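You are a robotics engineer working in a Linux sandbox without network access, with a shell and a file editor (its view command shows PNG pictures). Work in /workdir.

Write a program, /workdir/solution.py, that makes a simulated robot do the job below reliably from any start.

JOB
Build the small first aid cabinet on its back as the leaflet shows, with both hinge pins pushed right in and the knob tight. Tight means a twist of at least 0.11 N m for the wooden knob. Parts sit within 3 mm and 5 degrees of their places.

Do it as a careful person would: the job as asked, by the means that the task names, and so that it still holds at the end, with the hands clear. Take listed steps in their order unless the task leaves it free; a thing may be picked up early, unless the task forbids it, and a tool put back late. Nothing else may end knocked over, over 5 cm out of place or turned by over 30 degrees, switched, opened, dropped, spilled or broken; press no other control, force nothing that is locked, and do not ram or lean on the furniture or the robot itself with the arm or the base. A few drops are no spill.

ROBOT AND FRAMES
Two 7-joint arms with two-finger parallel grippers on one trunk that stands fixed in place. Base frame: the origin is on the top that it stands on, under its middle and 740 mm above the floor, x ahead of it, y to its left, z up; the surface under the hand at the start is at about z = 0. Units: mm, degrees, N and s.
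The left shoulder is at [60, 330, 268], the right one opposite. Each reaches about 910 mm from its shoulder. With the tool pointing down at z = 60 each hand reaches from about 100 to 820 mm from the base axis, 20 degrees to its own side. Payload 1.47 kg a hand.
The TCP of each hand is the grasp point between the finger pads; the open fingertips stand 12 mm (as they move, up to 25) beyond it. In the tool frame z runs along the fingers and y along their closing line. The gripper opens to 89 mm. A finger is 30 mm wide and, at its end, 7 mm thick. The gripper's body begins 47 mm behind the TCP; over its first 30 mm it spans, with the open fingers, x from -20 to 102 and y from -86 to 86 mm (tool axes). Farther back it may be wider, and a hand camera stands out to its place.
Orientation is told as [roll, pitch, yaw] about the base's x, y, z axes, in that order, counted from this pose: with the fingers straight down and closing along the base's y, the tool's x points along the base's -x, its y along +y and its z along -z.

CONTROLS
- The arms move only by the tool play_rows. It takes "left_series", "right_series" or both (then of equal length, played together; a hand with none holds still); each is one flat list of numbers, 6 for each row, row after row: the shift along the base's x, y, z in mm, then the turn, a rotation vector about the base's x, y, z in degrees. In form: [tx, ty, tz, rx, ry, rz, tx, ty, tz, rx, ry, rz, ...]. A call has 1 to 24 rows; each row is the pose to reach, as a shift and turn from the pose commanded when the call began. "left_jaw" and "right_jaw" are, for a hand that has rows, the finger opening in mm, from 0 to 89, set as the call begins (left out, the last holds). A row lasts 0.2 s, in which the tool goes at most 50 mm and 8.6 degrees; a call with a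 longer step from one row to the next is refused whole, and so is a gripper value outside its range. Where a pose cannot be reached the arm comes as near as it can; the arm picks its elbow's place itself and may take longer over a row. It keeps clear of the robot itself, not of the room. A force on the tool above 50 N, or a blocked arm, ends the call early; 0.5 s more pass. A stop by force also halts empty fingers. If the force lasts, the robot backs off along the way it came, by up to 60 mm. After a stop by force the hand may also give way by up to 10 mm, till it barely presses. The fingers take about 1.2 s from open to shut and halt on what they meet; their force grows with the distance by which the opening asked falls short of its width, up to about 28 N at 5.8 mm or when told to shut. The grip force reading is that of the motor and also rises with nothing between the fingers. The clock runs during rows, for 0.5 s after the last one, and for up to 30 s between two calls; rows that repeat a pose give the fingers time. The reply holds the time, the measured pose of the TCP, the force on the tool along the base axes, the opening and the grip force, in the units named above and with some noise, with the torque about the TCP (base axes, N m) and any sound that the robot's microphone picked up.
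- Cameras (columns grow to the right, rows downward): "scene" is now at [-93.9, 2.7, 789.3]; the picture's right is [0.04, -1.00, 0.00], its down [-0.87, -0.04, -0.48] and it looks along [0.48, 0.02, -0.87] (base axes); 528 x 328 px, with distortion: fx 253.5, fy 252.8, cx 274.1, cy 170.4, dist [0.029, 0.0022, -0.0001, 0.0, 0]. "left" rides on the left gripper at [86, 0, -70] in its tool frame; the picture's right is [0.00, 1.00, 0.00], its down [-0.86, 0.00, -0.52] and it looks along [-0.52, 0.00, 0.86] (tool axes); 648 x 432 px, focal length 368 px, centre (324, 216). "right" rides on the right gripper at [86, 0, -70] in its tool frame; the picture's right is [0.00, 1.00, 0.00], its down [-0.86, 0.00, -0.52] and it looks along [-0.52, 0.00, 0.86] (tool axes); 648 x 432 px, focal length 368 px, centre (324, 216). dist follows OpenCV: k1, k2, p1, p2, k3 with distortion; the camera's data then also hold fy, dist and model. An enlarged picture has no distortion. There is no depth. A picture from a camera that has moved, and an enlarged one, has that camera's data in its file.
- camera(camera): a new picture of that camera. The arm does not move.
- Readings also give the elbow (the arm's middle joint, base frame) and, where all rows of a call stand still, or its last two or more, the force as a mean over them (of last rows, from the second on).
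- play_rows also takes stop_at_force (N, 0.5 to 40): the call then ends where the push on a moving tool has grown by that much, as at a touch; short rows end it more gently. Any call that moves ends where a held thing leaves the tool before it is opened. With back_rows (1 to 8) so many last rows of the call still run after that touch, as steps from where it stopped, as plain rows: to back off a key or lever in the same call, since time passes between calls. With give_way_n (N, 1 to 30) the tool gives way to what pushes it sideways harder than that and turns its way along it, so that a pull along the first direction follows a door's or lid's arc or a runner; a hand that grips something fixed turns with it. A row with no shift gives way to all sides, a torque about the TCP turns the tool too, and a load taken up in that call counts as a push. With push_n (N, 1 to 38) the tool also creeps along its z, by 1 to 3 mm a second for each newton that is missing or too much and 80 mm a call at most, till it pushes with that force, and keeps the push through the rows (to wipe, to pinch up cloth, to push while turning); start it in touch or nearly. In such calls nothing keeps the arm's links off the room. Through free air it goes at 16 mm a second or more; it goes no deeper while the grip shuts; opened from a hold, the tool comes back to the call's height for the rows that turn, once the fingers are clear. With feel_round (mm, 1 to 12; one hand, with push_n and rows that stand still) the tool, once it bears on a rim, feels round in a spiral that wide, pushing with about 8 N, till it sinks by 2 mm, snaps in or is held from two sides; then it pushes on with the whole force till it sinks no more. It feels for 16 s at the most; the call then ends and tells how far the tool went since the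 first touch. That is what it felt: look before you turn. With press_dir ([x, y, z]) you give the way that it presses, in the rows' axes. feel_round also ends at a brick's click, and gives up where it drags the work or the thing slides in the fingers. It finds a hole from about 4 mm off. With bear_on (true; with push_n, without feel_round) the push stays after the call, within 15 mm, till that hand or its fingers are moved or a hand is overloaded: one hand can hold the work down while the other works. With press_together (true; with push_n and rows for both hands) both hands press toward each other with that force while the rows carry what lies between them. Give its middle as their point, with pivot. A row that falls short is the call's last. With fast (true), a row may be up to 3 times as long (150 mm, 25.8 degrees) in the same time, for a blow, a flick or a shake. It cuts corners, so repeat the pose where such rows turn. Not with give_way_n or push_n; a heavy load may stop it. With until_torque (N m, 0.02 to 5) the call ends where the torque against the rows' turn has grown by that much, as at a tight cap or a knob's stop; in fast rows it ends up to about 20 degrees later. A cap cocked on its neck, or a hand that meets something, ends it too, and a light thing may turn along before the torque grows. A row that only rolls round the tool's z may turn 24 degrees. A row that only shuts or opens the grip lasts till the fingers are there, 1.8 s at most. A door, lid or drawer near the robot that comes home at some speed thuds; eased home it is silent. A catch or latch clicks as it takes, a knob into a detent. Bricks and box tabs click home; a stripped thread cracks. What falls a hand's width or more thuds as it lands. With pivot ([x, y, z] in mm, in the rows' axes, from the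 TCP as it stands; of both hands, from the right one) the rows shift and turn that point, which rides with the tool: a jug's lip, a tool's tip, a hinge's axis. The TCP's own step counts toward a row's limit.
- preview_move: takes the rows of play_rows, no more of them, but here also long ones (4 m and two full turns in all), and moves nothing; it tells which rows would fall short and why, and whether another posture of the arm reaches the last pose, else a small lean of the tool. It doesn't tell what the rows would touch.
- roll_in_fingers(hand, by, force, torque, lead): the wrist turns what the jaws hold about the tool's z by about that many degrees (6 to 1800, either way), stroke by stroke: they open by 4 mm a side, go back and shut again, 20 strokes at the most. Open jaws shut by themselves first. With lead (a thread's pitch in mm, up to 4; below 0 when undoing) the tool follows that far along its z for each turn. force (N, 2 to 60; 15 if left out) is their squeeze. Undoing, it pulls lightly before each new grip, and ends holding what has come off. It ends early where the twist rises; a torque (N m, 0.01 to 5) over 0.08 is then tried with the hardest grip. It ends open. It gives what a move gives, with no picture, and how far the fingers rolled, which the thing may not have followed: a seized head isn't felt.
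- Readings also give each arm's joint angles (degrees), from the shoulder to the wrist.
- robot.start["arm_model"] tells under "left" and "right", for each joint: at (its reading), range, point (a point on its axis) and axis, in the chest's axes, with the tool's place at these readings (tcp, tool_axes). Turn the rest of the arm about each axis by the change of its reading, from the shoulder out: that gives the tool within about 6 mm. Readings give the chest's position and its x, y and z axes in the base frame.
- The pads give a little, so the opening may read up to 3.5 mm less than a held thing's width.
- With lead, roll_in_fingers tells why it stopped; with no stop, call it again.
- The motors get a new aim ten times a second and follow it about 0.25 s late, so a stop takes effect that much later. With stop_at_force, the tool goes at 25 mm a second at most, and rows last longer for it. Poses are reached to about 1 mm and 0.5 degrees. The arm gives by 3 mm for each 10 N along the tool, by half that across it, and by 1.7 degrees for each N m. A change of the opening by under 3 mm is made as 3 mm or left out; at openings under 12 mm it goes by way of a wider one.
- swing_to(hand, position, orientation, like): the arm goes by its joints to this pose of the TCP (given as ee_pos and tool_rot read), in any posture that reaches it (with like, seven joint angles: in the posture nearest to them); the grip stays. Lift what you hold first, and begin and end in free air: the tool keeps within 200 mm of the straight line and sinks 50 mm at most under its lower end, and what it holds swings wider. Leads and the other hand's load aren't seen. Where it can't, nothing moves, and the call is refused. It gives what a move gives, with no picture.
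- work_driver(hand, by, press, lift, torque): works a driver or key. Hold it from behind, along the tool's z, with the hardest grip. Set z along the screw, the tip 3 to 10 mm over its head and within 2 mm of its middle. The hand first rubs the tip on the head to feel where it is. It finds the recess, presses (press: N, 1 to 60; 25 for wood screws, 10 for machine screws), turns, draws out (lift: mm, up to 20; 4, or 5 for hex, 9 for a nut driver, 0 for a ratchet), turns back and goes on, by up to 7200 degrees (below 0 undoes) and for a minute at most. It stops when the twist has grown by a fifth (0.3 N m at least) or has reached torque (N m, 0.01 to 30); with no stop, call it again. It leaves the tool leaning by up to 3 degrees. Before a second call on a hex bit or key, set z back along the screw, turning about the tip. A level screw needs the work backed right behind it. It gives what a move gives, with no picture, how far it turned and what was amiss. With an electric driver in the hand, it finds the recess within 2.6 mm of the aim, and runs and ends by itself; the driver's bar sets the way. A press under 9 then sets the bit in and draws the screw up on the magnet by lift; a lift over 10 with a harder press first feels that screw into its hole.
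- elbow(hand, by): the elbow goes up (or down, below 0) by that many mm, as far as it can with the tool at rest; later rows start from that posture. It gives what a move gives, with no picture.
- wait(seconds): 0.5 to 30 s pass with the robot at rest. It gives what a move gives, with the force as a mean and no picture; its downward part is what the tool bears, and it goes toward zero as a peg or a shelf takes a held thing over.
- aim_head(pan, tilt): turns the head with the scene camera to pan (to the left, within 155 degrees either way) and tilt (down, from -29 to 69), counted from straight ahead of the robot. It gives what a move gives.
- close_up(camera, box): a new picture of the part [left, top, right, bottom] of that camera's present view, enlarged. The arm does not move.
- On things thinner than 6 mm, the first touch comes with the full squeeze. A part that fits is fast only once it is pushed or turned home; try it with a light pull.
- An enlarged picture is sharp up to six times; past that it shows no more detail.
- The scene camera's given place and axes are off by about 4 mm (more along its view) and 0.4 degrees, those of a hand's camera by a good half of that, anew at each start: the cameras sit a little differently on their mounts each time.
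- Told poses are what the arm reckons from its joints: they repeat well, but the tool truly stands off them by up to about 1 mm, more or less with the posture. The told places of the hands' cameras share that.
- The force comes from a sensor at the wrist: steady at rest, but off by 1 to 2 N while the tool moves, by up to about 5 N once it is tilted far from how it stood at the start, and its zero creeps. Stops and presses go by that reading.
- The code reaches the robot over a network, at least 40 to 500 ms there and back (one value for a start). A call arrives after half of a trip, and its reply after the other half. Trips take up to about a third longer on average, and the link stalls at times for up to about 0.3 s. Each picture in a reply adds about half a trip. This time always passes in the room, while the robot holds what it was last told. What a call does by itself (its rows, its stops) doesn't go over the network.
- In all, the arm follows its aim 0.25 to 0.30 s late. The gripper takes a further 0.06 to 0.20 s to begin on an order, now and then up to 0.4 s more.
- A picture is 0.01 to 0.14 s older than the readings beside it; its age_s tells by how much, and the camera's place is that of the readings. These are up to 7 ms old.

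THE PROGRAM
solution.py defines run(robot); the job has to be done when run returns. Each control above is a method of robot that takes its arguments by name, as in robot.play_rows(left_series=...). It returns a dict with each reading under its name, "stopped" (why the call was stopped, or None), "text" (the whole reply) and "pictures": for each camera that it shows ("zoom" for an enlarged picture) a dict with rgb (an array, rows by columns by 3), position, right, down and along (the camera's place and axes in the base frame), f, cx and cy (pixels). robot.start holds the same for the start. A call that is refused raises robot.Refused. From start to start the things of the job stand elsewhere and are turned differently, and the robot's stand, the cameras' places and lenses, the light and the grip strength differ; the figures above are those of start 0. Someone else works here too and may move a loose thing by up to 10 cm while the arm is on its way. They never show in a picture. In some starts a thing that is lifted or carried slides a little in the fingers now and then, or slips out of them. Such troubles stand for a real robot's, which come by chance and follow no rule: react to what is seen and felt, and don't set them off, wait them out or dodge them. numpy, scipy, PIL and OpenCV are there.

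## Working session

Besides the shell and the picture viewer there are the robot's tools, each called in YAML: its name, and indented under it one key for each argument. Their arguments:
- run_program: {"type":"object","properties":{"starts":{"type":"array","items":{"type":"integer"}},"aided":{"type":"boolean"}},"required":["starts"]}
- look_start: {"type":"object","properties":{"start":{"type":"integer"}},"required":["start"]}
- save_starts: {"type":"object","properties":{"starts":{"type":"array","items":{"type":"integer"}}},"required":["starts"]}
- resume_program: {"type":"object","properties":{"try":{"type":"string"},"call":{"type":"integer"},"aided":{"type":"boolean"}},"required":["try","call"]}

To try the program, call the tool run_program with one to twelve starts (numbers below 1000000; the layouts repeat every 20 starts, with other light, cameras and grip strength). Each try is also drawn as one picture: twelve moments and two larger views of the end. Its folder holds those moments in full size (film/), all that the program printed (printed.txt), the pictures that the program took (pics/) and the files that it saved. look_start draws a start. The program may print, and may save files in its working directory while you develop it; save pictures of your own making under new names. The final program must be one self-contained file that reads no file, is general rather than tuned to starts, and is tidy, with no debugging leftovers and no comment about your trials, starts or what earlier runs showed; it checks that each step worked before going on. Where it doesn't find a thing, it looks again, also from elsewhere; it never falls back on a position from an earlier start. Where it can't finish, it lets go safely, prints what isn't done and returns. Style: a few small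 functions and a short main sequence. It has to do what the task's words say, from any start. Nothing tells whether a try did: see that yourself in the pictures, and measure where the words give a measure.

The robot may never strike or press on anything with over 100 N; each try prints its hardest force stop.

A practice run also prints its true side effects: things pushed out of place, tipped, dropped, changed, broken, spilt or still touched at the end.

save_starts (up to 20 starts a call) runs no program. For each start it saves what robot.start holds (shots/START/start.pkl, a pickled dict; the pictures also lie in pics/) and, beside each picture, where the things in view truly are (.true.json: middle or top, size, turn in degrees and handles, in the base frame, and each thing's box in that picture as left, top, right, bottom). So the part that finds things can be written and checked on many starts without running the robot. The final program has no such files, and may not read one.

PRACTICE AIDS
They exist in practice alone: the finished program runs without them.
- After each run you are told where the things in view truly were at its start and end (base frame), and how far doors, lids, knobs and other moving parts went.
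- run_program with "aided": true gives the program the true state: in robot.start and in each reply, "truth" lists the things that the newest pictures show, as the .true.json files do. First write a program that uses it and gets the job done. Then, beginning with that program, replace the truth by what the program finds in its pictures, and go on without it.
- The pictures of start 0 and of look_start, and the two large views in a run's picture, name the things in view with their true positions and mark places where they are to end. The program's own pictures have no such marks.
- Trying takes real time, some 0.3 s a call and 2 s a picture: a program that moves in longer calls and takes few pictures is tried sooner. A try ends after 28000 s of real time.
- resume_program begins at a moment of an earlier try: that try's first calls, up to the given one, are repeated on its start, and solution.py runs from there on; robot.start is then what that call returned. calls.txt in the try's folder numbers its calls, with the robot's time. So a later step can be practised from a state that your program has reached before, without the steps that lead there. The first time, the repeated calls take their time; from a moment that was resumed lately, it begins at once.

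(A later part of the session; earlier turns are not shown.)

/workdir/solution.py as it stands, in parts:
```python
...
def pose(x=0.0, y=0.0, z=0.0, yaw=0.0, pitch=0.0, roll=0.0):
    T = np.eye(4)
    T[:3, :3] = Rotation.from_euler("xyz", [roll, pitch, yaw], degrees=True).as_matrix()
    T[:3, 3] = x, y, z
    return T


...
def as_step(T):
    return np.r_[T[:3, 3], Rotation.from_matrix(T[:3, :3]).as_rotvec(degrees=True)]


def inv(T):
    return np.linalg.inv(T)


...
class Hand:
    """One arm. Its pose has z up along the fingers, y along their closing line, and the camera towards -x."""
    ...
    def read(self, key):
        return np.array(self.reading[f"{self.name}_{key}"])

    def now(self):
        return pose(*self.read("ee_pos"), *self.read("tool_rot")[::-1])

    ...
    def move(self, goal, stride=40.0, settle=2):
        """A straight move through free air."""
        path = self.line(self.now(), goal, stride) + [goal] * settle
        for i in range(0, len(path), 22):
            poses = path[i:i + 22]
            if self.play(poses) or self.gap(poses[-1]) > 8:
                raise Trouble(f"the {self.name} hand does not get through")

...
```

run_program:
  starts: [0,9,19,3]
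  aided: true

```text
start 0: the program ran to its end; ended at 1041 s after 778 calls; force stops 0; side effects: none; picture: runs/021_start0/film.png
truly, at the start (base frame, mm): cabinet back panel middle [387.0, 39.0, 6.0], turned -91.0 degrees; hinge side middle [363.0, 278.0, 47.0], turned -169.0 degrees; plain side middle [372.0, 228.0, 41.0], turned -169.0 degrees; end board middle [331.0, 444.0, 46.0], turned -79.0 degrees; grooved shelf middle [348.0, 358.0, 42.0], turned -79.0 degrees; end board middle [339.0, 401.0, 46.0], turned -79.0 degrees; grooved shelf middle [356.0, 314.0, 42.0], turned -79.0 degrees; divider middle [341.0, -396.0, 30.0], turned 6.0 degrees; guard rail middle [178.0, 117.0, 6.0], turned -2.0 degrees; guard rail middle [135.0, -24.0, 6.0], turned -3.0 degrees; guard rail middle [265.0, 73.0, 6.0], turned -1.0 degrees; glazed cabinet door middle [360.0, -238.0, 30.0], turned 180.0 degrees; hinge pin middle [202.0, -409.0, 13.0], turned -84.0 degrees; hinge pin middle [247.0, -405.0, 13.0], turned -84.0 degrees; wooden knob middle [587.0, -291.0, 15.0], turned -122.0 degrees; board stand middle [352.0, 336.0, 15.0], turned -79.0 degrees
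truly, at the end (base frame, mm): cabinet back panel middle [392.0, 43.0, 6.0], turned -91.0 degrees; hinge side middle [302.0, 45.0, 46.0], turned -91.0 degrees; plain side middle [370.0, 228.0, 41.0], turned -169.0 degrees; end board middle [331.0, 445.0, 46.0], turned -79.0 degrees; grooved shelf middle [347.0, 359.0, 42.0], turned -79.0 degrees; end board middle [339.0, 402.0, 46.0], turned -79.0 degrees; grooved shelf middle [356.0, 315.0, 42.0], turned -79.0 degrees; divider middle [341.0, -396.0, 30.0], turned 6.0 degrees; guard rail middle [178.0, 117.0, 6.0], turned -2.0 degrees; guard rail middle [135.0, -24.0, 6.0], turned -3.0 degrees; guard rail middle [265.0, 73.0, 6.0], turned -1.0 degrees; glazed cabinet door middle [360.0, -238.0, 30.0], turned 180.0 degrees; hinge pin middle [202.0, -409.0, 13.0], turned -84.0 degrees; hinge pin middle [247.0, -405.0, 13.0], turned -84.0 degrees; wooden knob middle [587.0, -291.0, 15.0], turned -122.0 degrees; board stand middle [352.0, 337.0, 15.0], turned -79.0 degrees
246 TROUBLE the plain side does not enter its slots
353 TROUBLE the plain side does not enter its slots
465 TROUBLE the plain side does not enter its slots
580 TROUBLE the plain side does not enter its slots
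688 TROUBLE the plain side sticks
801 TROUBLE the plain side does not enter its slots
912 TROUBLE the plain side does not enter its slots
1025 TROUBLE the plain side does not enter its slots
1040 TROUBLE the plain side does not enter its slots
Stopped: the plain side does not enter its slots. Not done: plain side, end board, end board, shelf, shelf, divider, rail, rail, rail, door, hinge pin, hinge pin, knob.
end 1040.5 51 pics

start 9: the program ran to its end; ended at 1200 s after 878 calls; force stops 0; side effects: none; picture: runs/021_start9/film.png
truly, at the start (base frame, mm): cabinet back panel middle [367.0, 45.0, 6.0], turned -88.0 degrees; hinge side middle [339.0, 307.0, 47.0], turned 168.0 degrees; plain side middle [328.0, 257.0, 41.0], turned 168.0 degrees; end board middle [373.0, 472.0, 46.0], turned -102.0 degrees; grooved shelf middle [355.0, 386.0, 42.0], turned -102.0 degrees; end board middle [364.0, 429.0, 46.0], turned -102.0 degrees; grooved shelf middle [346.0, 343.0, 42.0], turned -102.0 degrees; divider middle [367.0, -418.0, 30.0], turned -13.0 degrees; guard rail middle [141.0, 31.0, 6.0], turned 10.0 degrees; guard rail middle [193.0, -109.0, 6.0], turned 2.0 degrees; guard rail middle [239.0, 28.0, 6.0], turned 4.0 degrees; glazed cabinet door middle [360.0, -238.0, 30.0], turned 180.0 degrees; wooden knob middle [496.0, -375.0, 15.0], turned -109.0 degrees; board stand middle [351.0, 365.0, 15.0], turned -102.0 degrees; leaflet middle [633.0, 37.0, 133.0], turned -90.0 degrees; short glazing bead middle [415.0, 560.0, 9.0], turned -90.0 degrees
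truly, at the end (base frame, mm): cabinet back panel middle [366.0, 46.0, 6.0], turned -88.0 degrees; hinge side middle [276.0, 44.0, 46.0], turned -88.0 degrees; plain side middle [449.0, 49.0, 40.0], turned 92.0 degrees; end board middle [370.0, -80.0, 45.0], turned -88.0 degrees; grooved shelf middle [367.0, 4.0, 41.0], turned 92.0 degrees; end board middle [362.0, 172.0, 45.0], turned -88.0 degrees; grooved shelf middle [365.0, 88.0, 41.0], turned -88.0 degrees; divider middle [366.0, 46.0, 37.0], turned 92.0 degrees; guard rail middle [363.0, 147.0, 72.0], turned -88.0 degrees; guard rail middle [366.0, 63.0, 72.0], turned -88.0 degrees; guard rail middle [220.0, 33.0, 6.0], turned 3.0 degrees; glazed cabinet door middle [360.0, -238.0, 30.0], turned 180.0 degrees; hinge pin middle [231.0, -387.0, 13.0], turned -103.0 degrees; hinge pin middle [275.0, -397.0, 13.0], turned -103.0 degrees; wooden knob middle [496.0, -375.0, 15.0], turned -109.0 degrees; pin block middle [314.0, -405.0, 8.0], turned -103.0 degrees
162 TROUBLE the hinge side does not enter its slots
568 TROUBLE the shelf does not enter its slots
831 TROUBLE the rail does not enter its slots
869 TROUBLE the fingers missed the rail
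1041 TROUBLE the rail lies where no hand can grip it
1057 TROUBLE the rail is not where it was seen
1073 TROUBLE the rail is not where it was seen
1096 TROUBLE the rail lies where no hand can grip it
1121 TROUBLE the rail lies where no hand can grip it
1147 TROUBLE the rail lies where no hand can grip it
1172 TROUBLE the rail lies where no hand can grip it
1195 TROUBLE the rail lies where no hand can grip it
1195 TROUBLE the rail lies where no hand can grip it
Stopped: the rail lies where no hand can grip it. Not done: rail, door, hinge pin, hinge pin, knob.
end 1200.3 91 pics

start 19: the program ran to its end; ended at 625 s after 338 calls; force stops 0; side effects: none; picture: runs/021_start19/film.png
truly, at the start (base frame, mm): cabinet back panel middle [316.0, -19.0, 6.0], turned -90.0 degrees; hinge side middle [258.0, 239.0, 47.0], turned -172.0 degrees; plain side middle [265.0, 188.0, 41.0], turned -172.0 degrees; end board middle [234.0, 406.0, 46.0], turned -82.0 degrees; grooved shelf middle [246.0, 319.0, 42.0], turned -82.0 degrees; end board middle [240.0, 363.0, 46.0], turned -82.0 degrees; grooved shelf middle [253.0, 275.0, 42.0], turned -82.0 degrees; divider middle [320.0, -449.0, 30.0], turned -5.0 degrees; guard rail middle [99.0, 63.0, 6.0], turned 5.0 degrees; guard rail middle [126.0, -178.0, 6.0], turned 3.0 degrees; guard rail middle [170.0, -52.0, 6.0], turned 9.0 degrees; glazed cabinet door middle [313.0, -276.0, 30.0], turned 179.0 degrees; hinge pin middle [225.0, -440.0, 13.0], turned -95.0 degrees; wooden knob middle [497.0, -360.0, 15.0], turned -109.0 degrees; leaflet middle [579.0, -30.0, 133.0], turned -90.0 degrees; door rest middle [312.0, -283.0, 9.0], turned -1.0 degrees
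truly, at the end (base frame, mm): cabinet back panel middle [316.0, -19.0, 6.0], turned -90.0 degrees; hinge side middle [183.0, -5.0, 13.0], turned -117.0 degrees; plain side middle [265.0, 188.0, 41.0], turned -172.0 degrees; end board middle [234.0, 406.0, 46.0], turned -82.0 degrees; grooved shelf middle [246.0, 319.0, 42.0], turned -82.0 degrees; end board middle [240.0, 363.0, 46.0], turned -82.0 degrees; grooved shelf middle [253.0, 275.0, 42.0], turned -82.0 degrees; divider middle [320.0, -449.0, 30.0], turned -5.0 degrees; guard rail middle [99.0, 63.0, 6.0], turned 5.0 degrees; guard rail middle [127.0, -177.0, 6.0], turned 3.0 degrees; guard rail middle [170.0, -52.0, 6.0], turned 9.0 degrees; glazed cabinet door middle [313.0, -276.0, 30.0], turned 179.0 degrees; hinge pin middle [180.0, -436.0, 13.0], turned -95.0 degrees; hinge pin middle [225.0, -440.0, 13.0], turned -95.0 degrees; wooden knob middle [497.0, -360.0, 15.0], turned -109.0 degrees; pin block middle [265.0, -444.0, 8.0], turned -95.0 degrees
98 TROUBLE the hinge side slipped out of the fingers
173 TROUBLE no hinge side is to be seen
242 TROUBLE no hinge side is to be seen
319 TROUBLE no hinge side is to be seen
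400 TROUBLE no hinge side is to be seen
475 TROUBLE no hinge side is to be seen
551 TROUBLE no hinge side is to be seen
624 TROUBLE no hinge side is to be seen
624 TROUBLE no hinge side is to be seen
Stopped: no hinge side is to be seen. Not done: hinge side, plain side, end board, end board, shelf, shelf, divider, rail, rail, rail, door, hinge pin, hinge pin, knob.
end 624.4 87 pics

start 3: the program ran to its end; ended at 1262 s after 745 calls; force stops 0; side effects: none; picture: runs/021_start3/film.png
truly, at the start (base frame, mm): cabinet back panel middle [373.0, 38.0, 6.0], turned -94.0 degrees; hinge side middle [284.0, 301.0, 47.0], turned 169.0 degrees; plain side middle [275.0, 251.0, 41.0], turned 169.0 degrees; end board middle [315.0, 468.0, 46.0], turned -101.0 degrees; grooved shelf middle [299.0, 381.0, 42.0], turned -101.0 degrees; end board middle [307.0, 424.0, 46.0], turned -101.0 degrees; grooved shelf middle [291.0, 338.0, 42.0], turned -101.0 degrees; divider middle [361.0, -428.0, 30.0], turned 5.0 degrees; guard rail middle [144.0, 46.0, 6.0], turned 16.0 degrees; guard rail middle [200.0, -75.0, 6.0], turned 0.0 degrees; guard rail middle [239.0, -36.0, 6.0], turned 3.0 degrees; glazed cabinet door middle [367.0, -247.0, 30.0], turned -176.0 degrees; wooden knob middle [505.0, -426.0, 15.0], turned -114.0 degrees; door rest middle [368.0, -254.0, 9.0], turned 4.0 degrees; pin block middle [306.0, -433.0, 8.0], turned -85.0 degrees; board stand middle [295.0, 360.0, 15.0], turned -101.0 degrees
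truly, at the end (base frame, mm): cabinet back panel middle [373.0, 38.0, 6.0], turned -94.0 degrees; hinge side middle [284.0, 45.0, 46.0], turned -94.0 degrees; plain side middle [457.0, 32.0, 40.0], turned 86.0 degrees; end board middle [383.0, 164.0, 45.0], turned -94.0 degrees; grooved shelf middle [370.0, -3.0, 41.0], turned 86.0 degrees; end board middle [364.0, -87.0, 45.0], turned -94.0 degrees; grooved shelf middle [376.0, 80.0, 41.0], turned -94.0 degrees; divider middle [373.0, 38.0, 37.0], turned 86.0 degrees; guard rail middle [380.0, 138.0, 72.0], turned -94.0 degrees; guard rail middle [375.0, 55.0, 72.0], turned -94.0 degrees; guard rail middle [226.0, -31.0, 6.0], turned 3.0 degrees; glazed cabinet door middle [367.0, -247.0, 30.0], turned -176.0 degrees; hinge pin middle [221.0, -440.0, 13.0], turned -85.0 degrees; hinge pin middle [266.0, -436.0, 13.0], turned -85.0 degrees; wooden knob middle [505.0, -426.0, 15.0], turned -114.0 degrees; pin block middle [306.0, -433.0, 8.0], turned -85.0 degrees
187 TROUBLE the hinge side does not enter its slots
423 TROUBLE the plain side does not enter its slots
926 TROUBLE the rail lies where no hand can grip it
958 TROUBLE the rail lies where no hand can grip it
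983 TROUBLE the rail lies where no hand can grip it
1057 TROUBLE the rail lies where no hand can grip it
1084 TROUBLE the rail lies where no hand can grip it
1111 TROUBLE the rail lies where no hand can grip it
1138 TROUBLE the rail lies where no hand can grip it
1168 TROUBLE the rail lies where no hand can grip it
1197 TROUBLE the rail lies where no hand can grip it
1226 TROUBLE the rail lies where no hand can grip it
1255 TROUBLE the rail lies where no hand can grip it
1255 TROUBLE the rail lies where no hand can grip it
Stopped: the rail lies where no hand can grip it. Not done: rail, door, hinge pin, hinge pin, knob.
end 1261.4 90 pics
```

```bash
cd /workdir/dev; W=200 ./lg 21 0 100 150 | cut -c1-200 | head -60; for s in 0 9 19 3; do echo $s; ./lg 21 $s 0 2000 INHAND | awk '{$2="";print}' | tr '\n' ';'; echo; done
```

```text
 100.8 l n=2 touch=4 goal [305.87 41.29 92.38 0. 0.19 -91.37] err [-0.01 -0.07 -0.18 -0.3 0.2 0.17] F [0. -0.3 -1.3] M [0.05 0. 0.] w 11.9 q7 139.2 
 101.9 l n=2 touch=4 goal [305.87 41.29 92.38 0. 0.19 -91.37] err [0.19 -0.07 0.82 0.2 -0.2 -0.33] F [-0.1 -0.2 -1.4] M [0.04 -0.01 0.] w 11.9 q7 138.9 
 102.9 l n=2 touch=4 goal [305.87 41.29 92.38 0. 0.19 -91.37] err [-0.01 0.13 -0.68 0.2 0.31 0.17] F [-0.2 -0.2 -1.2] M [0.04 0. 0.] w 11.9 q7 139.8 
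 104.6 l n=9 touch=2 goal [305.87 41.29 84.38 0. 0.19 -91.37] err [0.06 0.43 5.32 -0.2 -0.2 0.27] F [-0.2 0.2 0.5] M [-0.04 -0.05 0.] w 11.9 q7 138.7 STOP6 by as much as was asked; the commanded pose 
 104.6 offset [0.08 0.43 11.32]
 105.7 l n=2 touch=4 goal [305.85 40.59 92.38 0. 0.19 -91.37] err [-0.39 -0.86 -0.08 -0.3 0.31 -0.23] F [-0.1 -0.2 -1.4] M [0.04 -0.01 0.] w 11.9 q7 138.9 
 106.7 l n=2 touch=4 goal [305.85 40.59 92.38 0. 0.19 -91.37] err [-0.02 0.35 0.42 0.3 -0.2 -0.23] F [-0.2 -0.1 -1.4] M [0.01 -0.03 0.] w 11.9 q7 139.0 
 107.8 l n=2 touch=4 goal [305.85 40.59 92.38 0. 0.19 -91.37] err [-0.22 0.24 -0.08 0.3 -0.19 0.27] F [0. -0.1 -1.4] M [0.01 0.01 -0.01] w 11.9 q7 139.5 
 108.8 l n=2 touch=4 goal [305.85 40.59 92.38 0. 0.19 -91.37] err [1. -0.63 -0.07 -0.3 0.31 -0.23] F [-0.2 0.1 -1.5] M [0. -0.02 -0.01] w 11.9 q7 139.0 
 109.9 l n=2 touch=4 goal [305.85 40.59 92.38 0. 0.19 -91.37] err [-0.32 0.44 0.42 -0.2 -0.2 0.27] F [-0.1 -0.4 -1.5] M [0.07 0. 0.] w 11.9 q7 138.8 
 111.5 l n=10 touch=2 goal [305.85 40.59 84.38 0. 0.19 -91.37] err [-0.44 0.24 5.42 0.2 -0.19 0.37] F [-0.2 -0.2 0.] M [0.03 0.01 0.04] w 11.9 q7 139.5 STOP5 by as much as was asked; the commanded pos
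 111.5 offset [0.29 0.24 11.42]
 112.6 l n=2 touch=4 goal [305.89 41.99 92.38 0. 0.19 -91.37] err [-0.61 -0.1 0.02 -0.3 0.41 -0.43] F [-0.2 -0.4 -1.2] M [0.06 -0.03 -0.01] w 11.9 q7 138.5 
 113.7 l n=2 touch=4 goal [305.89 41.99 92.38 0. 0.19 -91.37] err [0.39 0.02 -0.08 0.2 -0.09 0.07] F [0.1 -0.4 -1.4] M [0.06 0.03 0.] w 11.9 q7 139.3 
 114.7 l n=2 touch=4 goal [305.89 41.99 92.38 0. 0.19 -91.37] err [0.39 0.02 -0.18 0.2 -0.09 0.07] F [0. -0.3 -1.4] M [0.05 0.01 0.] w 11.9 q7 139.3 
 115.7 l n=2 touch=4 goal [305.89 41.99 92.38 0. 0.19 -91.37] err [-0.72 0.2 0.42 -0.3 -0.09 0.07] F [-0.2 -0.2 -1.6] M [0.05 -0.03 0.] w 11.9 q7 138.6 
 116.8 l n=2 touch=4 goal [305.89 41.99 92.38 0. 0.19 -91.37] err [0.49 -0.18 -0.08 0.2 -0.09 0.07] F [-0.3 0. -1.4] M [0.01 -0.03 0.] w 11.9 q7 139.3 
 118.3 l n=9 touch=2 goal [305.89 41.99 84.38 0. 0.19 -91.37] err [0.57 -0.17 5.32 0.2 -0.19 0.07] F [-0.2 0.1 0.3] M [-0.03 -0.01 0.] w 11.9 q7 139.1 STOP5 by as much as was asked; the commanded pose
 118.3 offset [-0.1 -0.17 11.32]
 119.4 l n=2 touch=4 goal [306.57 41.27 92.38 0. 0.19 -91.37] err [-0.53 0.02 -0.08 -0.3 0.31 -0.43] F [0.2 -0.2 -1.2] M [0.03 0.05 0.] w 11.9 q7 138.4 
 120.4 l n=2 touch=4 goal [306.57 41.27 92.38 0. 0.19 -91.37] err [-0.33 0.12 0.42 0.2 -0.19 0.07] F [-0.2 0.1 -1.5] M [0. -0.02 0.] w 11.9 q7 139.1 
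 121.5 l n=2 touch=4 goal [306.57 41.27 92.38 0. 0.19 -91.37] err [-0.23 0.22 -0.08 -0.4 0.31 0.07] F [0. 0.1 -1.2] M [0. 0. 0.] w 11.9 q7 138.8 
 122.5 l n=2 touch=4 goal [306.57 41.27 92.38 0. 0.19 -91.37] err [0.57 0.34 -0.48 0.2 -0.19 0.07] F [-0.2 0.1 -1.5] M [0.01 -0.03 0.01] w 11.9 q7 139.1 
 123.6 l n=2 touch=4 goal [306.57 41.27 92.38 0. 0.19 -91.37] err [0.09 -0.87 0.12 0.2 -0.19 0.07] F [0.2 0.1 -1.4] M [0.01 0.04 0.] w 11.9 q7 139.2 
 125.2 l n=10 touch=2 goal [306.57 41.27 84.38 0. 0.19 -91.37] err [0.06 -0.17 5.82 0.1 -0.09 0.17] F [-0.1 -0.2 -0.3] M [-0.14 -0.03 0.01] w 11.9 q7 139.1 STOP5 by as much as was asked; the commanded
 125.2 offset [0.08 0.54 11.82]
 126.3 l n=2 touch=4 goal [305.17 41.31 92.38 0. 0.19 -91.37] err [-0.19 -0.28 -0.38 0. 0.51 -0.43] F [0.1 -0.1 -1.1] M [0.02 0.02 0.] w 11.9 q7 139.2 
 127.3 l n=2 touch=4 goal [305.17 41.31 92.38 0. 0.19 -91.37] err [-0.22 1.02 0.42 -0. -0.09 0.17] F [0.1 -0.3 -1.3] M [0.05 0.02 0.01] w 11.9 q7 139.2 
 128.4 l n=2 touch=4 goal [305.17 41.31 92.38 0. 0.19 -91.37] err [0.01 -0.27 -0.08 -0. -0.09 0.07] F [0.1 -0.3 -1.4] M [0.05 0.02 0.01] w 11.9 q7 139.3 
 129.4 l n=2 touch=4 goal [305.17 41.31 92.38 0. 0.19 -91.37] err [0.01 -0.27 -0.08 -0. 0.01 0.17] F [0. -0.1 -1.1] M [0.03 0.01 0.] w 11.9 q7 139.3 
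 130.5 l n=2 touch=4 goal [305.17 41.31 92.38 0. 0.19 -91.37] err [-0.09 -0.27 -0.58 0. 0.01 -0.43] F [-0.2 0.1 -1.3] M [0. -0.02 -0.01] w 11.9 q7 138.8 
 132.1 l n=9 touch=2 goal [305.17 41.31 84.38 0. 0.19 -91.37] err [0.39 -0.06 5.22 -0. 0.01 0.17] F [0. 0.4 0.] M [0.01 0.02 0.] w 11.9 q7 139.2 STOP5 by as much as was asked; the commanded pose now l
 132.1 offset [0.41 -0.76 11.22]
 133.2 l n=2 touch=4 goal [306.85 40.27 92.38 0. 0.19 -91.37] err [0.16 0.16 -0.58 -0. 0.01 0.17] F [-0.1 0. -1.2] M [0.01 -0.02 0.] w 11.9 q7 139.1 
 134.2 l n=2 touch=4 goal [306.85 40.27 92.38 0. 0.19 -91.37] err [0.06 0.26 0.22 0. 0.01 -0.33] F [0.1 0.1 -1.3] M [-0.01 0.02 0.] w 11.9 q7 138.6 
 135.3 l n=2 touch=4 goal [306.85 40.27 92.38 0. 0.19 -91.37] err [0.06 0.36 0.42 -0. 0.01 0.17] F [0.1 -0.1 -1.5] M [0.03 0. 0.01] w 11.9 q7 139.1 
 136.3 l n=2 touch=4 goal [306.85 40.27 92.38 0. 0.19 -91.37] err [-0.11 -0.95 0.02 0. 0.01 -0.43] F [-0.1 0.1 -1.5] M [0. -0.02 0.02] w 11.9 q7 138.7 
 137.4 l n=2 touch=4 goal [306.85 40.27 92.38 0. 0.19 -91.37] err [-0.24 0.35 -0.48 -0. 0.01 0.17] F [0.1 0. -1.3] M [0. 0.02 0.] w 11.9 q7 139.1 
 139.0 l n=9 touch=2 goal [306.85 40.27 84.38 0. 0.19 -91.37] err [0.04 0.36 5.82 -0. 0.01 0.17] F [0.2 0.2 -0.3] M [-0.03 0.03 -0.01] w 11.9 q7 139.0 STOP5 by as much as was asked; the commanded pose
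 139.0 offset [1.06 1.36 11.82]
 140.1 l n=2 touch=4 goal [304.89 42.31 92.38 0. 0.19 -91.37] err [-0.39 -0. -0.38 -0. 0.01 0.17] F [0. -0.1 -1.4] M [0.03 0. 0.] w 11.9 q7 139.2 
 141.1 l n=2 touch=4 goal [304.89 42.31 92.38 0. 0.19 -91.37] err [-0.29 0.1 -0.18 0. 0.01 -0.43] F [-0.2 0. -1.3] M [0.03 -0.02 -0.01] w 11.9 q7 138.7 
 142.2 l n=2 touch=4 goal [304.89 42.31 92.38 0. 0.19 -91.37] err [0.81 -0.18 0.72 -0. 0.01 0.17] F [-0.2 0.1 -1.1] M [0. -0.03 0.] w 11.9 q7 139.3 
 143.2 l n=2 touch=4 goal [304.89 42.31 92.38 0. 0.19 -91.37] err [-0.39 0.1 -0.18 -0. 0.01 0.17] F [0. -0.2 -1.4] M [0.04 0.01 0.] w 11.9 q7 139.2 
 144.3 l n=2 touch=4 goal [304.89 42.31 92.38 0. 0.19 -91.37] err [-0.29 -0. -0.18 -0. 0.01 0.17] F [-0.2 -0.2 -1.2] M [0.04 -0.02 0.] w 11.9 q7 139.2 
 146.7 l n=9 touch=2 goal [304.89 42.31 84.38 0. 0.19 -91.37] err [0.62 -0.28 0.12 0. 0.01 -0.33] F [-0.1 0. -1.] M [0.03 -0.01 0.] w 11.9 q7 138.6 
 146.7 offset [-0.38 -1.28 6.12]
 148.1 l n=4 touch=8 goal [304.89 42.31 73.38 0. 0.19 -91.37] err [0.19 0.01 5.42 -0.1 -0.19 -0.13] F [-1. 0.5 1.6] M [0.22 -0.04 0.01] w 11.9 q7 138.4 STOP4 by as much as was asked; the commanded pos
 148.1 offset [-0.78 -0.99 0.42]
 148.1 >> check left hinge side
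 149.7 l n=1 {'left_jaw': 20.0} goal [304.9 42.1 78.8 -0.1 0. -91.5] err [0. -0. -0. 0. 0. 0.] F [-0.1 -0.1 0.4] M [0.04 -0.01 0.] w 20.5 q7 138.3 
0
87.2  hinge side 17 [0.7 -7.2 -31.9] tilt 0;183.1  plain side 22 [1.6 0.1 -38.] tilt 0;287.6  plain side 26 [1.6 0.4 -37.4] tilt 0;398.3  plain side 30 [2.1 -0.6 -41.4] tilt 1;509.9  plain side 34 [2.2 -0.2 -44.6] tilt 0;621.0  plain side 38 [0.5 0. -37.9] tilt 0;731.9  plain side 42 [1.3 -0.2 -37.5] tilt 1;843.5  plain side 46 [1.4 -0.2 -40.2] tilt 0;955.3  plain side 50 [1.2 -0.6 -44.2] tilt 0;
9
91.1  hinge side 17 [-1.8 -7.1 -32.1] tilt 0;201.1  hinge side 21 [-1.3 -6.7 -32.3] tilt 0;281.1  plain side 26 [-1.6 -0.3 -39.] tilt 0;371.1  end board 31 [1.1 0.2 -32.9] tilt 0;411.9  end board 36 [1.4 -0.1 -33.5] tilt 1;456.0  shelf 41 [-1. -0.5 -29.] tilt 0;501.0  shelf 46 [-1.6 0.6 -28.6] tilt 0;611.5  shelf 50 [-1.5 -0.3 -29.1] tilt 0;691.3  divider 55 [2. -0.6 -24.9] tilt 0;765.4  rail 60 [1.3 0.6 -5.3] tilt 0;898.5  rail 68 [-1.3 -0.8 -5.7] tilt 1;979.4  rail 73 [2.1 -0. -5.9] tilt 0;
19

3
105.4  hinge side 18 [0.9 -6.5 -33.] tilt 0;233.1  hinge side 22 [0.6 -7. -32.6] tilt 0;345.4  plain side 27 [1.1 -0.3 -38.4] tilt 0;468.8  plain side 31 [0.7 0. -38.3] tilt 0;534.6  end board 36 [0.9 0.1 -32.6] tilt 0;646.3  end board 41 [0.3 -0.2 -32.7] tilt 1;703.9  shelf 46 [0.8 0.3 -29.1] tilt 0;766.0  shelf 51 [1. -0.1 -29.3] tilt 0;827.8  divider 56 [-0.2 0.4 -24.9] tilt 0;883.8  rail 61 [0.1 0.2 -5.] tilt 0;1014.6  rail 72 [0.6 0.5 -5.5] tilt 1;
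```

```bash
cd /workdir/dev; W=200 ./lg 21 19 75 100 | head -30
```

```text
 77.4 l n=22 goal [329.33 271.86 395.95 0. 21. 90.] err [0.68 -0.07 -0.55 0.3 -0.1 0.] F [1.2 0.4 0.8] M [-0.01 0.16 -0.07] w 88.8 q7 -51.9 
 78.9 l n=3 goal [329.33 271.86 395.95 0. 21. 90.] err [-0.44 0.13 0.42 -0.16 -0.2 -0.09] F [1.1 0. 0.4] M [0.02 0.15 -0.06] w 88.8 q7 -51.8 
 78.9 PIC 14 left [329.2 271.6 396.5 -0.2 20.8 89.9]
 78.9 cand HINGE_SIDE 14 0.97 [256.78 231.7 -171.75]
 78.9 cand HINGE_SIDE 14 0.76 [263.16 188.12 -171.74]
 78.9 cand HINGE_SIDE 14 0.69 [288.87 191.83 -171.74]
 78.9 cand HINGE_SIDE 14 0.73 [205.71 179.74 -171.72]
 78.9 cand HINGE_SIDE 14 0.61 [173.57 219.62 -171.73]
 78.9 cand HINGE_SIDE 14 0.60 [340.02 243.78 -171.75]
 78.9 >> take left hinge side
 84.4 l n=13 goal [256.78 231.7 190. 0. 0. 8.25] err [-0.49 -0.02 -0.4 0. 0.5 -0.05] F [-0.1 -0.1 0.2] M [0.02 -0.01 0.] w 88.8 q7 -102.0 
 86.2 l n=4 goal [256.78 231.7 141.07 0. 0. 8.25] err [0.22 0.68 0.03 0.2 -0.3 0.15] F [0. -0.2 0.] M [0.02 0.01 0.] w 88.8 q7 -101.6 
 88.2 l n=1 {'left_jaw': 26.0} goal [256.9 232.4 141.1 0.2 -0.3 8.4] err [-0.02 -0.1 -0.1 -0.1 -0. 0.] F [0. -0.2 0.] M [0.04 0. -0.01] w 25.5 q7 -101.6 
 88.2 PIC 15 left [256.9 232.3 141. 0.1 -0.3 8.4]
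 88.2 FIT take HINGE_SIDE pic 15 moved [-0.98 0.47 -0.28 -0. -0.02 0.06] like 0.95 -> [257.82 231.37 78.8 -0. -0.02 -171.68]
 92.6 l n=14 touch=6 goal [257.82 231.37 80.8 0. 0. 8.32] err [-0.32 0.08 0.6 0.1 -0.1 0.08] F [-0.7 -0.2 0.3] M [0.02 -0.05 -0.01] w 25.5 q7 -100.3 
 94.3 l n=1 {'left_jaw': 0.0} goal [257.5 231.4 81.4 0.1 -0.1 8.4] err [0.23 0.17 -0.3 0.1 0.3 -0.] F [0.1 0.2 0.] M [0.05 0.01 0.] w 12.0 q7 -100.4 
 94.3 PIC 16 left [257.7 231.6 81.1 0.2 0.2 8.4]
 94.3 FIT take HINGE_SIDE pic 16 moved [-0.49 0.77 0.03 0. 0.01 -0.03] like 0.88 -> [258.38 230.93 78.82 -0.2 -0. -171.63]
 96.5 l n=4 goal [257.7 231.6 116.1 0.2 0.2 8.4] err [-0.2 0.03 0.3 -0.2 -0.1 0.] F [-0.1 0. -1.3] M [0. 0. 0.] w 12.0 q7 -101.5 
 96.5 >> insert left
 97.8 l n=2 goal [257.5 231.6 190. 0. 0.1 8.4] err [0.22 -0.54 0. 0. -0. -0.] F [-0.1 -0.1 -1.2] M [0.02 -0.01 -0.01] w 12.0 q7 -101.8 
 97.8 TROUBLE the hinge side slipped out of the fingers
```

```bash
cd /workdir/dev; cat > x1.py <<'E'

def run(robot):
    np.set_printoptions(precision=2,suppress=True,linewidth=200)
    h=Hand(robot,'left')
    h.move(pose(330,60,150,-90)); h.reading=robot.wait(seconds=2); T0=h.now(); q0=h.read('joint angles')
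    out=open('log.txt','w')
    def go(name,rows,**o):
        h.reading=robot.play_rows(left_series=[float(x) for r in rows for x in r],**o)
        N=h.now(); print(name,np.r_[(N-T0)[:3,3],as_step(N@inv(T0))[3:]],h.read('joint angles')-q0,file=out)
    Z=np.zeros(6); E=np.eye(6)
    for i in range(3): go('zero',[Z,Z])
    for i in range(8): go('x+.2',[.2*E[0]]*2)
    for i in range(8): go('x-.2',[-.2*E[0]]*2)
    for i in range(6): go('y+.3',[.3*E[1]]*2)
    for i in range(6): go('y-.3',[-.3*E[1]]*2)
    for i in range(8): go('rz+.1',[.1*E[5]]*2)
    for i in range(8): go('rz-.1',[-.1*E[5]]*2)
    for i in range(6): go('rx+.1',[.1*E[3]]*2)
    for i in range(6): go('via x+.2',[3*E[0]+3*E[2],.2*E[0],.2*E[0]])
    for i in range(6): go('via rz+.1',[2*E[5],.1*E[5],.1*E[5]])
    for i in range(3): go('down',[-k*E[2] for k in range(1,9)],stop_at_force=3); go('up',[8*E[2]]*2,stop_at_force=3)
E
cat p[0-3]_*.py x1.py > ../solution.py
```

```text
(no output)
```

run_program:
  starts: [0]
  aided: true

```text
start 0: the program ran to its end; ended at 93 s after 74 calls; force stops 0; side effects: none; picture: runs/022_start0/film.png
truly, at the start (base frame, mm): cabinet back panel middle [387.0, 39.0, 6.0], turned -91.0 degrees; hinge side middle [363.0, 278.0, 47.0], turned -169.0 degrees; plain side middle [372.0, 228.0, 41.0], turned -169.0 degrees; end board middle [331.0, 444.0, 46.0], turned -79.0 degrees; grooved shelf middle [348.0, 358.0, 42.0], turned -79.0 degrees; end board middle [339.0, 401.0, 46.0], turned -79.0 degrees; grooved shelf middle [356.0, 314.0, 42.0], turned -79.0 degrees; divider middle [341.0, -396.0, 30.0], turned 6.0 degrees; guard rail middle [178.0, 117.0, 6.0], turned -2.0 degrees; guard rail middle [135.0, -24.0, 6.0], turned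 -3.0 degrees; guard rail middle [265.0, 73.0, 6.0], turned -1.0 degrees; glazed cabinet door middle [360.0, -238.0, 30.0], turned 180.0 degrees; hinge pin middle [202.0, -409.0, 13.0], turned -84.0 degrees; hinge pin middle [247.0, -405.0, 13.0], turned -84.0 degrees; wooden knob middle [587.0, -291.0, 15.0], turned -122.0 degrees; board stand middle [352.0, 336.0, 15.0], turned -79.0 degrees
truly, at the end (base frame, mm): cabinet back panel middle [387.0, 39.0, 6.0], turned -91.0 degrees; hinge side middle [363.0, 278.0, 47.0], turned -169.0 degrees; plain side middle [372.0, 228.0, 41.0], turned -169.0 degrees; end board middle [331.0, 444.0, 46.0], turned -79.0 degrees; grooved shelf middle [348.0, 358.0, 42.0], turned -79.0 degrees; end board middle [339.0, 401.0, 46.0], turned -79.0 degrees; grooved shelf middle [356.0, 314.0, 42.0], turned -79.0 degrees; divider middle [341.0, -396.0, 30.0], turned 6.0 degrees; guard rail middle [178.0, 117.0, 6.0], turned -2.0 degrees; guard rail middle [135.0, -24.0, 6.0], turned -3.0 degrees; guard rail middle [265.0, 73.0, 6.0], turned -1.0 degrees; glazed cabinet door middle [360.0, -238.0, 30.0], turned 180.0 degrees; hinge pin middle [202.0, -409.0, 13.0], turned -84.0 degrees; hinge pin middle [247.0, -405.0, 13.0], turned -84.0 degrees; wooden knob middle [587.0, -291.0, 15.0], turned -122.0 degrees; leaflet middle [629.0, 20.0, 133.0], turned -90.0 degrees
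```

```bash
cd /workdir/runs; cat 022_start0/log.txt | sed 's/  */ /g'
```

```text
zero [0. 0. 0. 0. 0. 0.] [0. 0. 0. 0. 0. 0. 0.]
zero [0. 0. 0. 0. 0. 0.] [0. 0. 0. 0. 0. 0. 0.]
zero [0. 0. 0. 0. 0. 0.] [0. 0. 0. 0. 0. 0. 0.]
x+.2 [0. 0. 0. 0. 0. 0.] [0. 0. 0. 0. 0. 0. 0.]
x+.2 [0. 0. 0. 0. 0. 0.] [0. 0. 0. 0. 0. 0. 0.]
x+.2 [1. 0.1 0.2 0. 0. 0. ] [-0.1 0.2 0. -0.2 0. 0. -0.1]
x+.2 [0.9 0. 0.2 0. 0. 0. ] [ 0. 0.2 0. -0.2 0. 0. 0. ]
x+.2 [1. 0.1 0.2 0. 0. 0. ] [ 0. 0.2 0. -0.2 0. 0. 0. ]
x+.2 [1. 0.1 0.2 0. 0. 0. ] [ 0. 0.2 0. -0.2 0. 0. 0. ]
x+.2 [1. 0.1 0.2 0. 0. 0. ] [ 0. 0.2 0. -0.2 0. 0. 0. ]
x+.2 [2. 0. 0. 0. 0. 0.] [-0.1 0.3 -0.1 -0.3 -0.1 0. -0.1]
x-.2 [1.9 0. 0. 0. 0. 0. ] [-0.1 0.3 -0.1 -0.3 -0.1 0. -0.1]
x-.2 [ 1.2 0.2 -0.1 0. 0. 0. ] [-0.1 0.2 0. -0.1 0. 0. 0. ]
x-.2 [ 1.2 0.2 -0.1 0. 0. 0. ] [-0.1 0.2 0. -0.1 0. 0. 0. ]
x-.2 [ 1.2 0.2 -0.1 0. 0. 0. ] [-0.1 0.2 0. -0.1 0. 0. 0. ]
x-.2 [ 1.2 0.2 -0.1 0. 0. 0. ] [-0.1 0.2 0. -0.1 0. 0. 0. ]
x-.2 [ 1.2 0.2 -0.1 0. 0. 0. ] [-0.1 0.2 0. -0.1 0. 0. 0. ]
x-.2 [-0.2 0.1 -0.1 0. 0. 0. ] [ 0. 0. 0.1 0. 0. -0.1 0. ]
x-.2 [-0.2 0.1 -0.1 0. 0. 0. ] [0. 0. 0. 0. 0. 0. 0.]
y+.3 [-0.2 0.1 -0.1 0. 0. 0. ] [0. 0. 0. 0. 0. 0. 0.]
y+.3 [-0.2 0.1 -0.1 0. 0. 0. ] [0. 0. 0. 0. 0. 0. 0.]
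y+.3 [0. 1.3 0. 0. 0. 0. ] [ 0. -0.1 0. 0.1 0.1 -0.1 -0.2]
y+.3 [0. 1.2 0. 0. 0. 0. ] [ 0. -0.1 0. 0.1 0.1 -0.1 -0.2]
y+.3 [0. 1.3 0. 0. 0. 0. ] [ 0. -0.1 0. 0.1 0.1 -0.1 -0.1]
y+.3 [0. 2. 0. 0. 0. 0.] [ 0. -0.3 -0.1 0.3 0.2 -0.1 -0.3]
y-.3 [ 0. 1.9 -0.1 0. 0. 0. ] [ 0. -0.2 -0.1 0.3 0.1 -0.1 -0.3]
y-.3 [-0.1 0.9 -0.3 0. 0. 0. ] [ 0. -0.1 0. 0.1 0.1 -0.1 -0.2]
y-.3 [-0.1 1. -0.3 0. 0. 0. ] [ 0. -0.1 0. 0.1 0.1 -0.1 -0.2]
y-.3 [-0.1 1. -0.3 0. 0. 0. ] [ 0. -0.1 0. 0.1 0.1 -0.1 -0.2]
y-.3 [-0.1 0. 0.7 0. 0. 0. ] [ 0. -0.1 0. -0.1 0.1 0.1 0. ]
y-.3 [-0.1 0.1 0.8 0. 0. 0. ] [ 0. -0.1 0. -0.1 0.1 0.1 0. ]
rz+.1 [-0.1 0.1 0.8 0. 0. 0. ] [ 0. -0.1 0. -0.1 0.1 0.1 0. ]
rz+.1 [-0.1 0.1 0.8 0. 0. 0. ] [ 0. -0.1 0. -0.1 0.1 0.1 0. ]
rz+.1 [-0.1 0.1 0.8 0. 0. 0. ] [ 0. -0.1 0. -0.1 0.1 0.1 0. ]
rz+.1 [-0.1 0.1 0.7 0. 0. 0.5] [-0.1 -0.1 0.1 -0.1 0.1 0.1 0.5]
rz+.1 [-0.1 0.1 0.7 0. 0. 0.5] [-0.1 -0.1 0.1 -0.1 0.1 0.1 0.4]
rz+.1 [-0.1 0.1 0.7 0. 0. 0.5] [-0.1 -0.1 0.1 -0.1 0.1 0.1 0.4]
rz+.1 [-0.1 0.1 0.7 0. 0. 0.5] [-0.1 -0.1 0.1 -0.1 0.1 0.1 0.4]
rz+.1 [-0.1 0.1 0.7 0. 0. 0.5] [-0.1 -0.1 0.1 -0.1 0.1 0.1 0.4]
rz-.1 [-0.1 0.1 0.7 0. 0. 0.5] [-0.1 -0.1 0.1 -0.1 0.1 0.1 0.4]
rz-.1 [-0.1 0.1 0.7 0. 0. 0.5] [-0.1 -0.1 0.1 -0.1 0.1 0.1 0.4]
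rz-.1 [-0.1 0.1 0.7 0. 0. 0.5] [-0.1 -0.1 0.1 -0.1 0.1 0.1 0.4]
rz-.1 [-0.1 0.1 0.7 0. 0. 0.5] [-0.1 -0.1 0.1 -0.1 0.1 0.1 0.4]
rz-.1 [-0.1 0.1 0.7 0. 0. 0.5] [-0.1 -0.1 0.1 -0.1 0.1 0.1 0.4]
rz-.1 [-0.1 0.1 0.7 0. 0. 0. ] [ 0. -0.1 0. -0.1 0.1 0.1 -0.1]
rz-.1 [-0.1 0.1 0.7 0. 0. 0. ] [ 0. -0.1 0. -0.1 0.1 0.1 0. ]
rz-.1 [-0.1 0.1 0.7 0. 0. 0. ] [ 0. -0.1 0. -0.1 0.1 0.1 0. ]
rx+.1 [-0.1 0.1 0.7 0. 0. 0. ] [ 0. -0.1 0. -0.1 0.1 0.1 0. ]
rx+.1 [-0.1 0.1 0.7 0. 0. 0. ] [ 0. -0.1 0. -0.1 0.1 0.1 0. ]
rx+.1 [-0.1 0.1 0.7 0. 0. 0. ] [ 0. -0.1 0. -0.1 0.1 0.1 0. ]
rx+.1 [-0.1 0.1 0.7 0. 0. 0. ] [ 0. -0.1 0. -0.1 0.1 0.1 0. ]
rx+.1 [-0.1 -0.1 0.6 0.5 0.1 0. ] [-0.1 0.2 0.3 -0.4 -0.5 0.5 0.5]
rx+.1 [-0.1 0. 0.6 0.5 0. -0. ] [-0.1 0.2 0.3 -0.4 -0.5 0.5 0.5]
via x+.2 [ 0. -0.1 0.7 0.5 0.1 0. ] [-0.1 0.3 0.3 -0.5 -0.5 0.5 0.5]
via x+.2 [ 0.2 -0.3 0.6 0.5 0. -0. ] [-0.1 0.3 0.3 -0.5 -0.5 0.5 0.5]
via x+.2 [0.3 0. 0.4 0.5 0.1 0. ] [-0.2 0.3 0.3 -0.5 -0.5 0.5 0.5]
via x+.2 [0.7 0.1 0.1 0.5 0.1 0. ] [-0.2 0.4 0.3 -0.5 -0.6 0.4 0.5]
via x+.2 [ 1.2 -0.1 0.6 0.5 0.1 0. ] [-0.3 0.5 0.3 -0.6 -0.6 0.5 0.5]
via x+.2 [ 1.2 -0.1 0.4 0.5 0.1 0. ] [-0.3 0.5 0.4 -0.6 -0.6 0.5 0.5]
via rz+.1 [ 1.3 -0.1 0.3 0.5 0.1 0.1] [-0.3 0.5 0.4 -0.6 -0.6 0.5 0.6]
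via rz+.1 [ 1.2 -0.1 0.2 0.5 0.1 0. ] [-0.3 0.5 0.4 -0.6 -0.6 0.4 0.5]
via rz+.1 [ 1.2 -0.1 0. 0.5 0.1 0.3] [-0.4 0.5 0.5 -0.6 -0.6 0.4 0.8]
via rz+.1 [ 1.2 -0.1 -0.1 0.5 0.1 0.4] [-0.4 0.5 0.5 -0.6 -0.6 0.4 0.9]
via rz+.1 [ 1.1 -0.1 -0.2 0.5 0.1 0.4] [-0.4 0.5 0.5 -0.6 -0.6 0.4 0.9]
via rz+.1 [ 1.1 0. -0.4 0.5 0.1 0.6] [-0.5 0.5 0.6 -0.6 -0.6 0.4 1. ]
down [ 1.3 -0.2 -8. 0.5 0.1 0.6] [-0.6 1.5 0.8 0. -0.9 -1. 1.4]
up [ 1. -0.2 0.1 0.5 0.1 0.6] [-0.5 0.5 0.6 -0.6 -0.5 0.4 1. ]
down [ 1.6 0.1 -7.2 0.5 0.1 0.6] [-0.6 1.4 0.8 0. -0.8 -0.9 1.3]
up [1.3 0.1 0.3 0.5 0.1 0.6] [-0.6 0.4 0.6 -0.6 -0.5 0.5 1. ]
down [ 0.6 -0.3 -7.6 0.5 0.1 0.6] [-0.6 1.3 0.9 0.1 -0.8 -1. 1.3]
up [ 1.1 -0.1 0.6 0.5 0.1 0.6] [-0.6 0.4 0.7 -0.6 -0.5 0.5 1. ]
```

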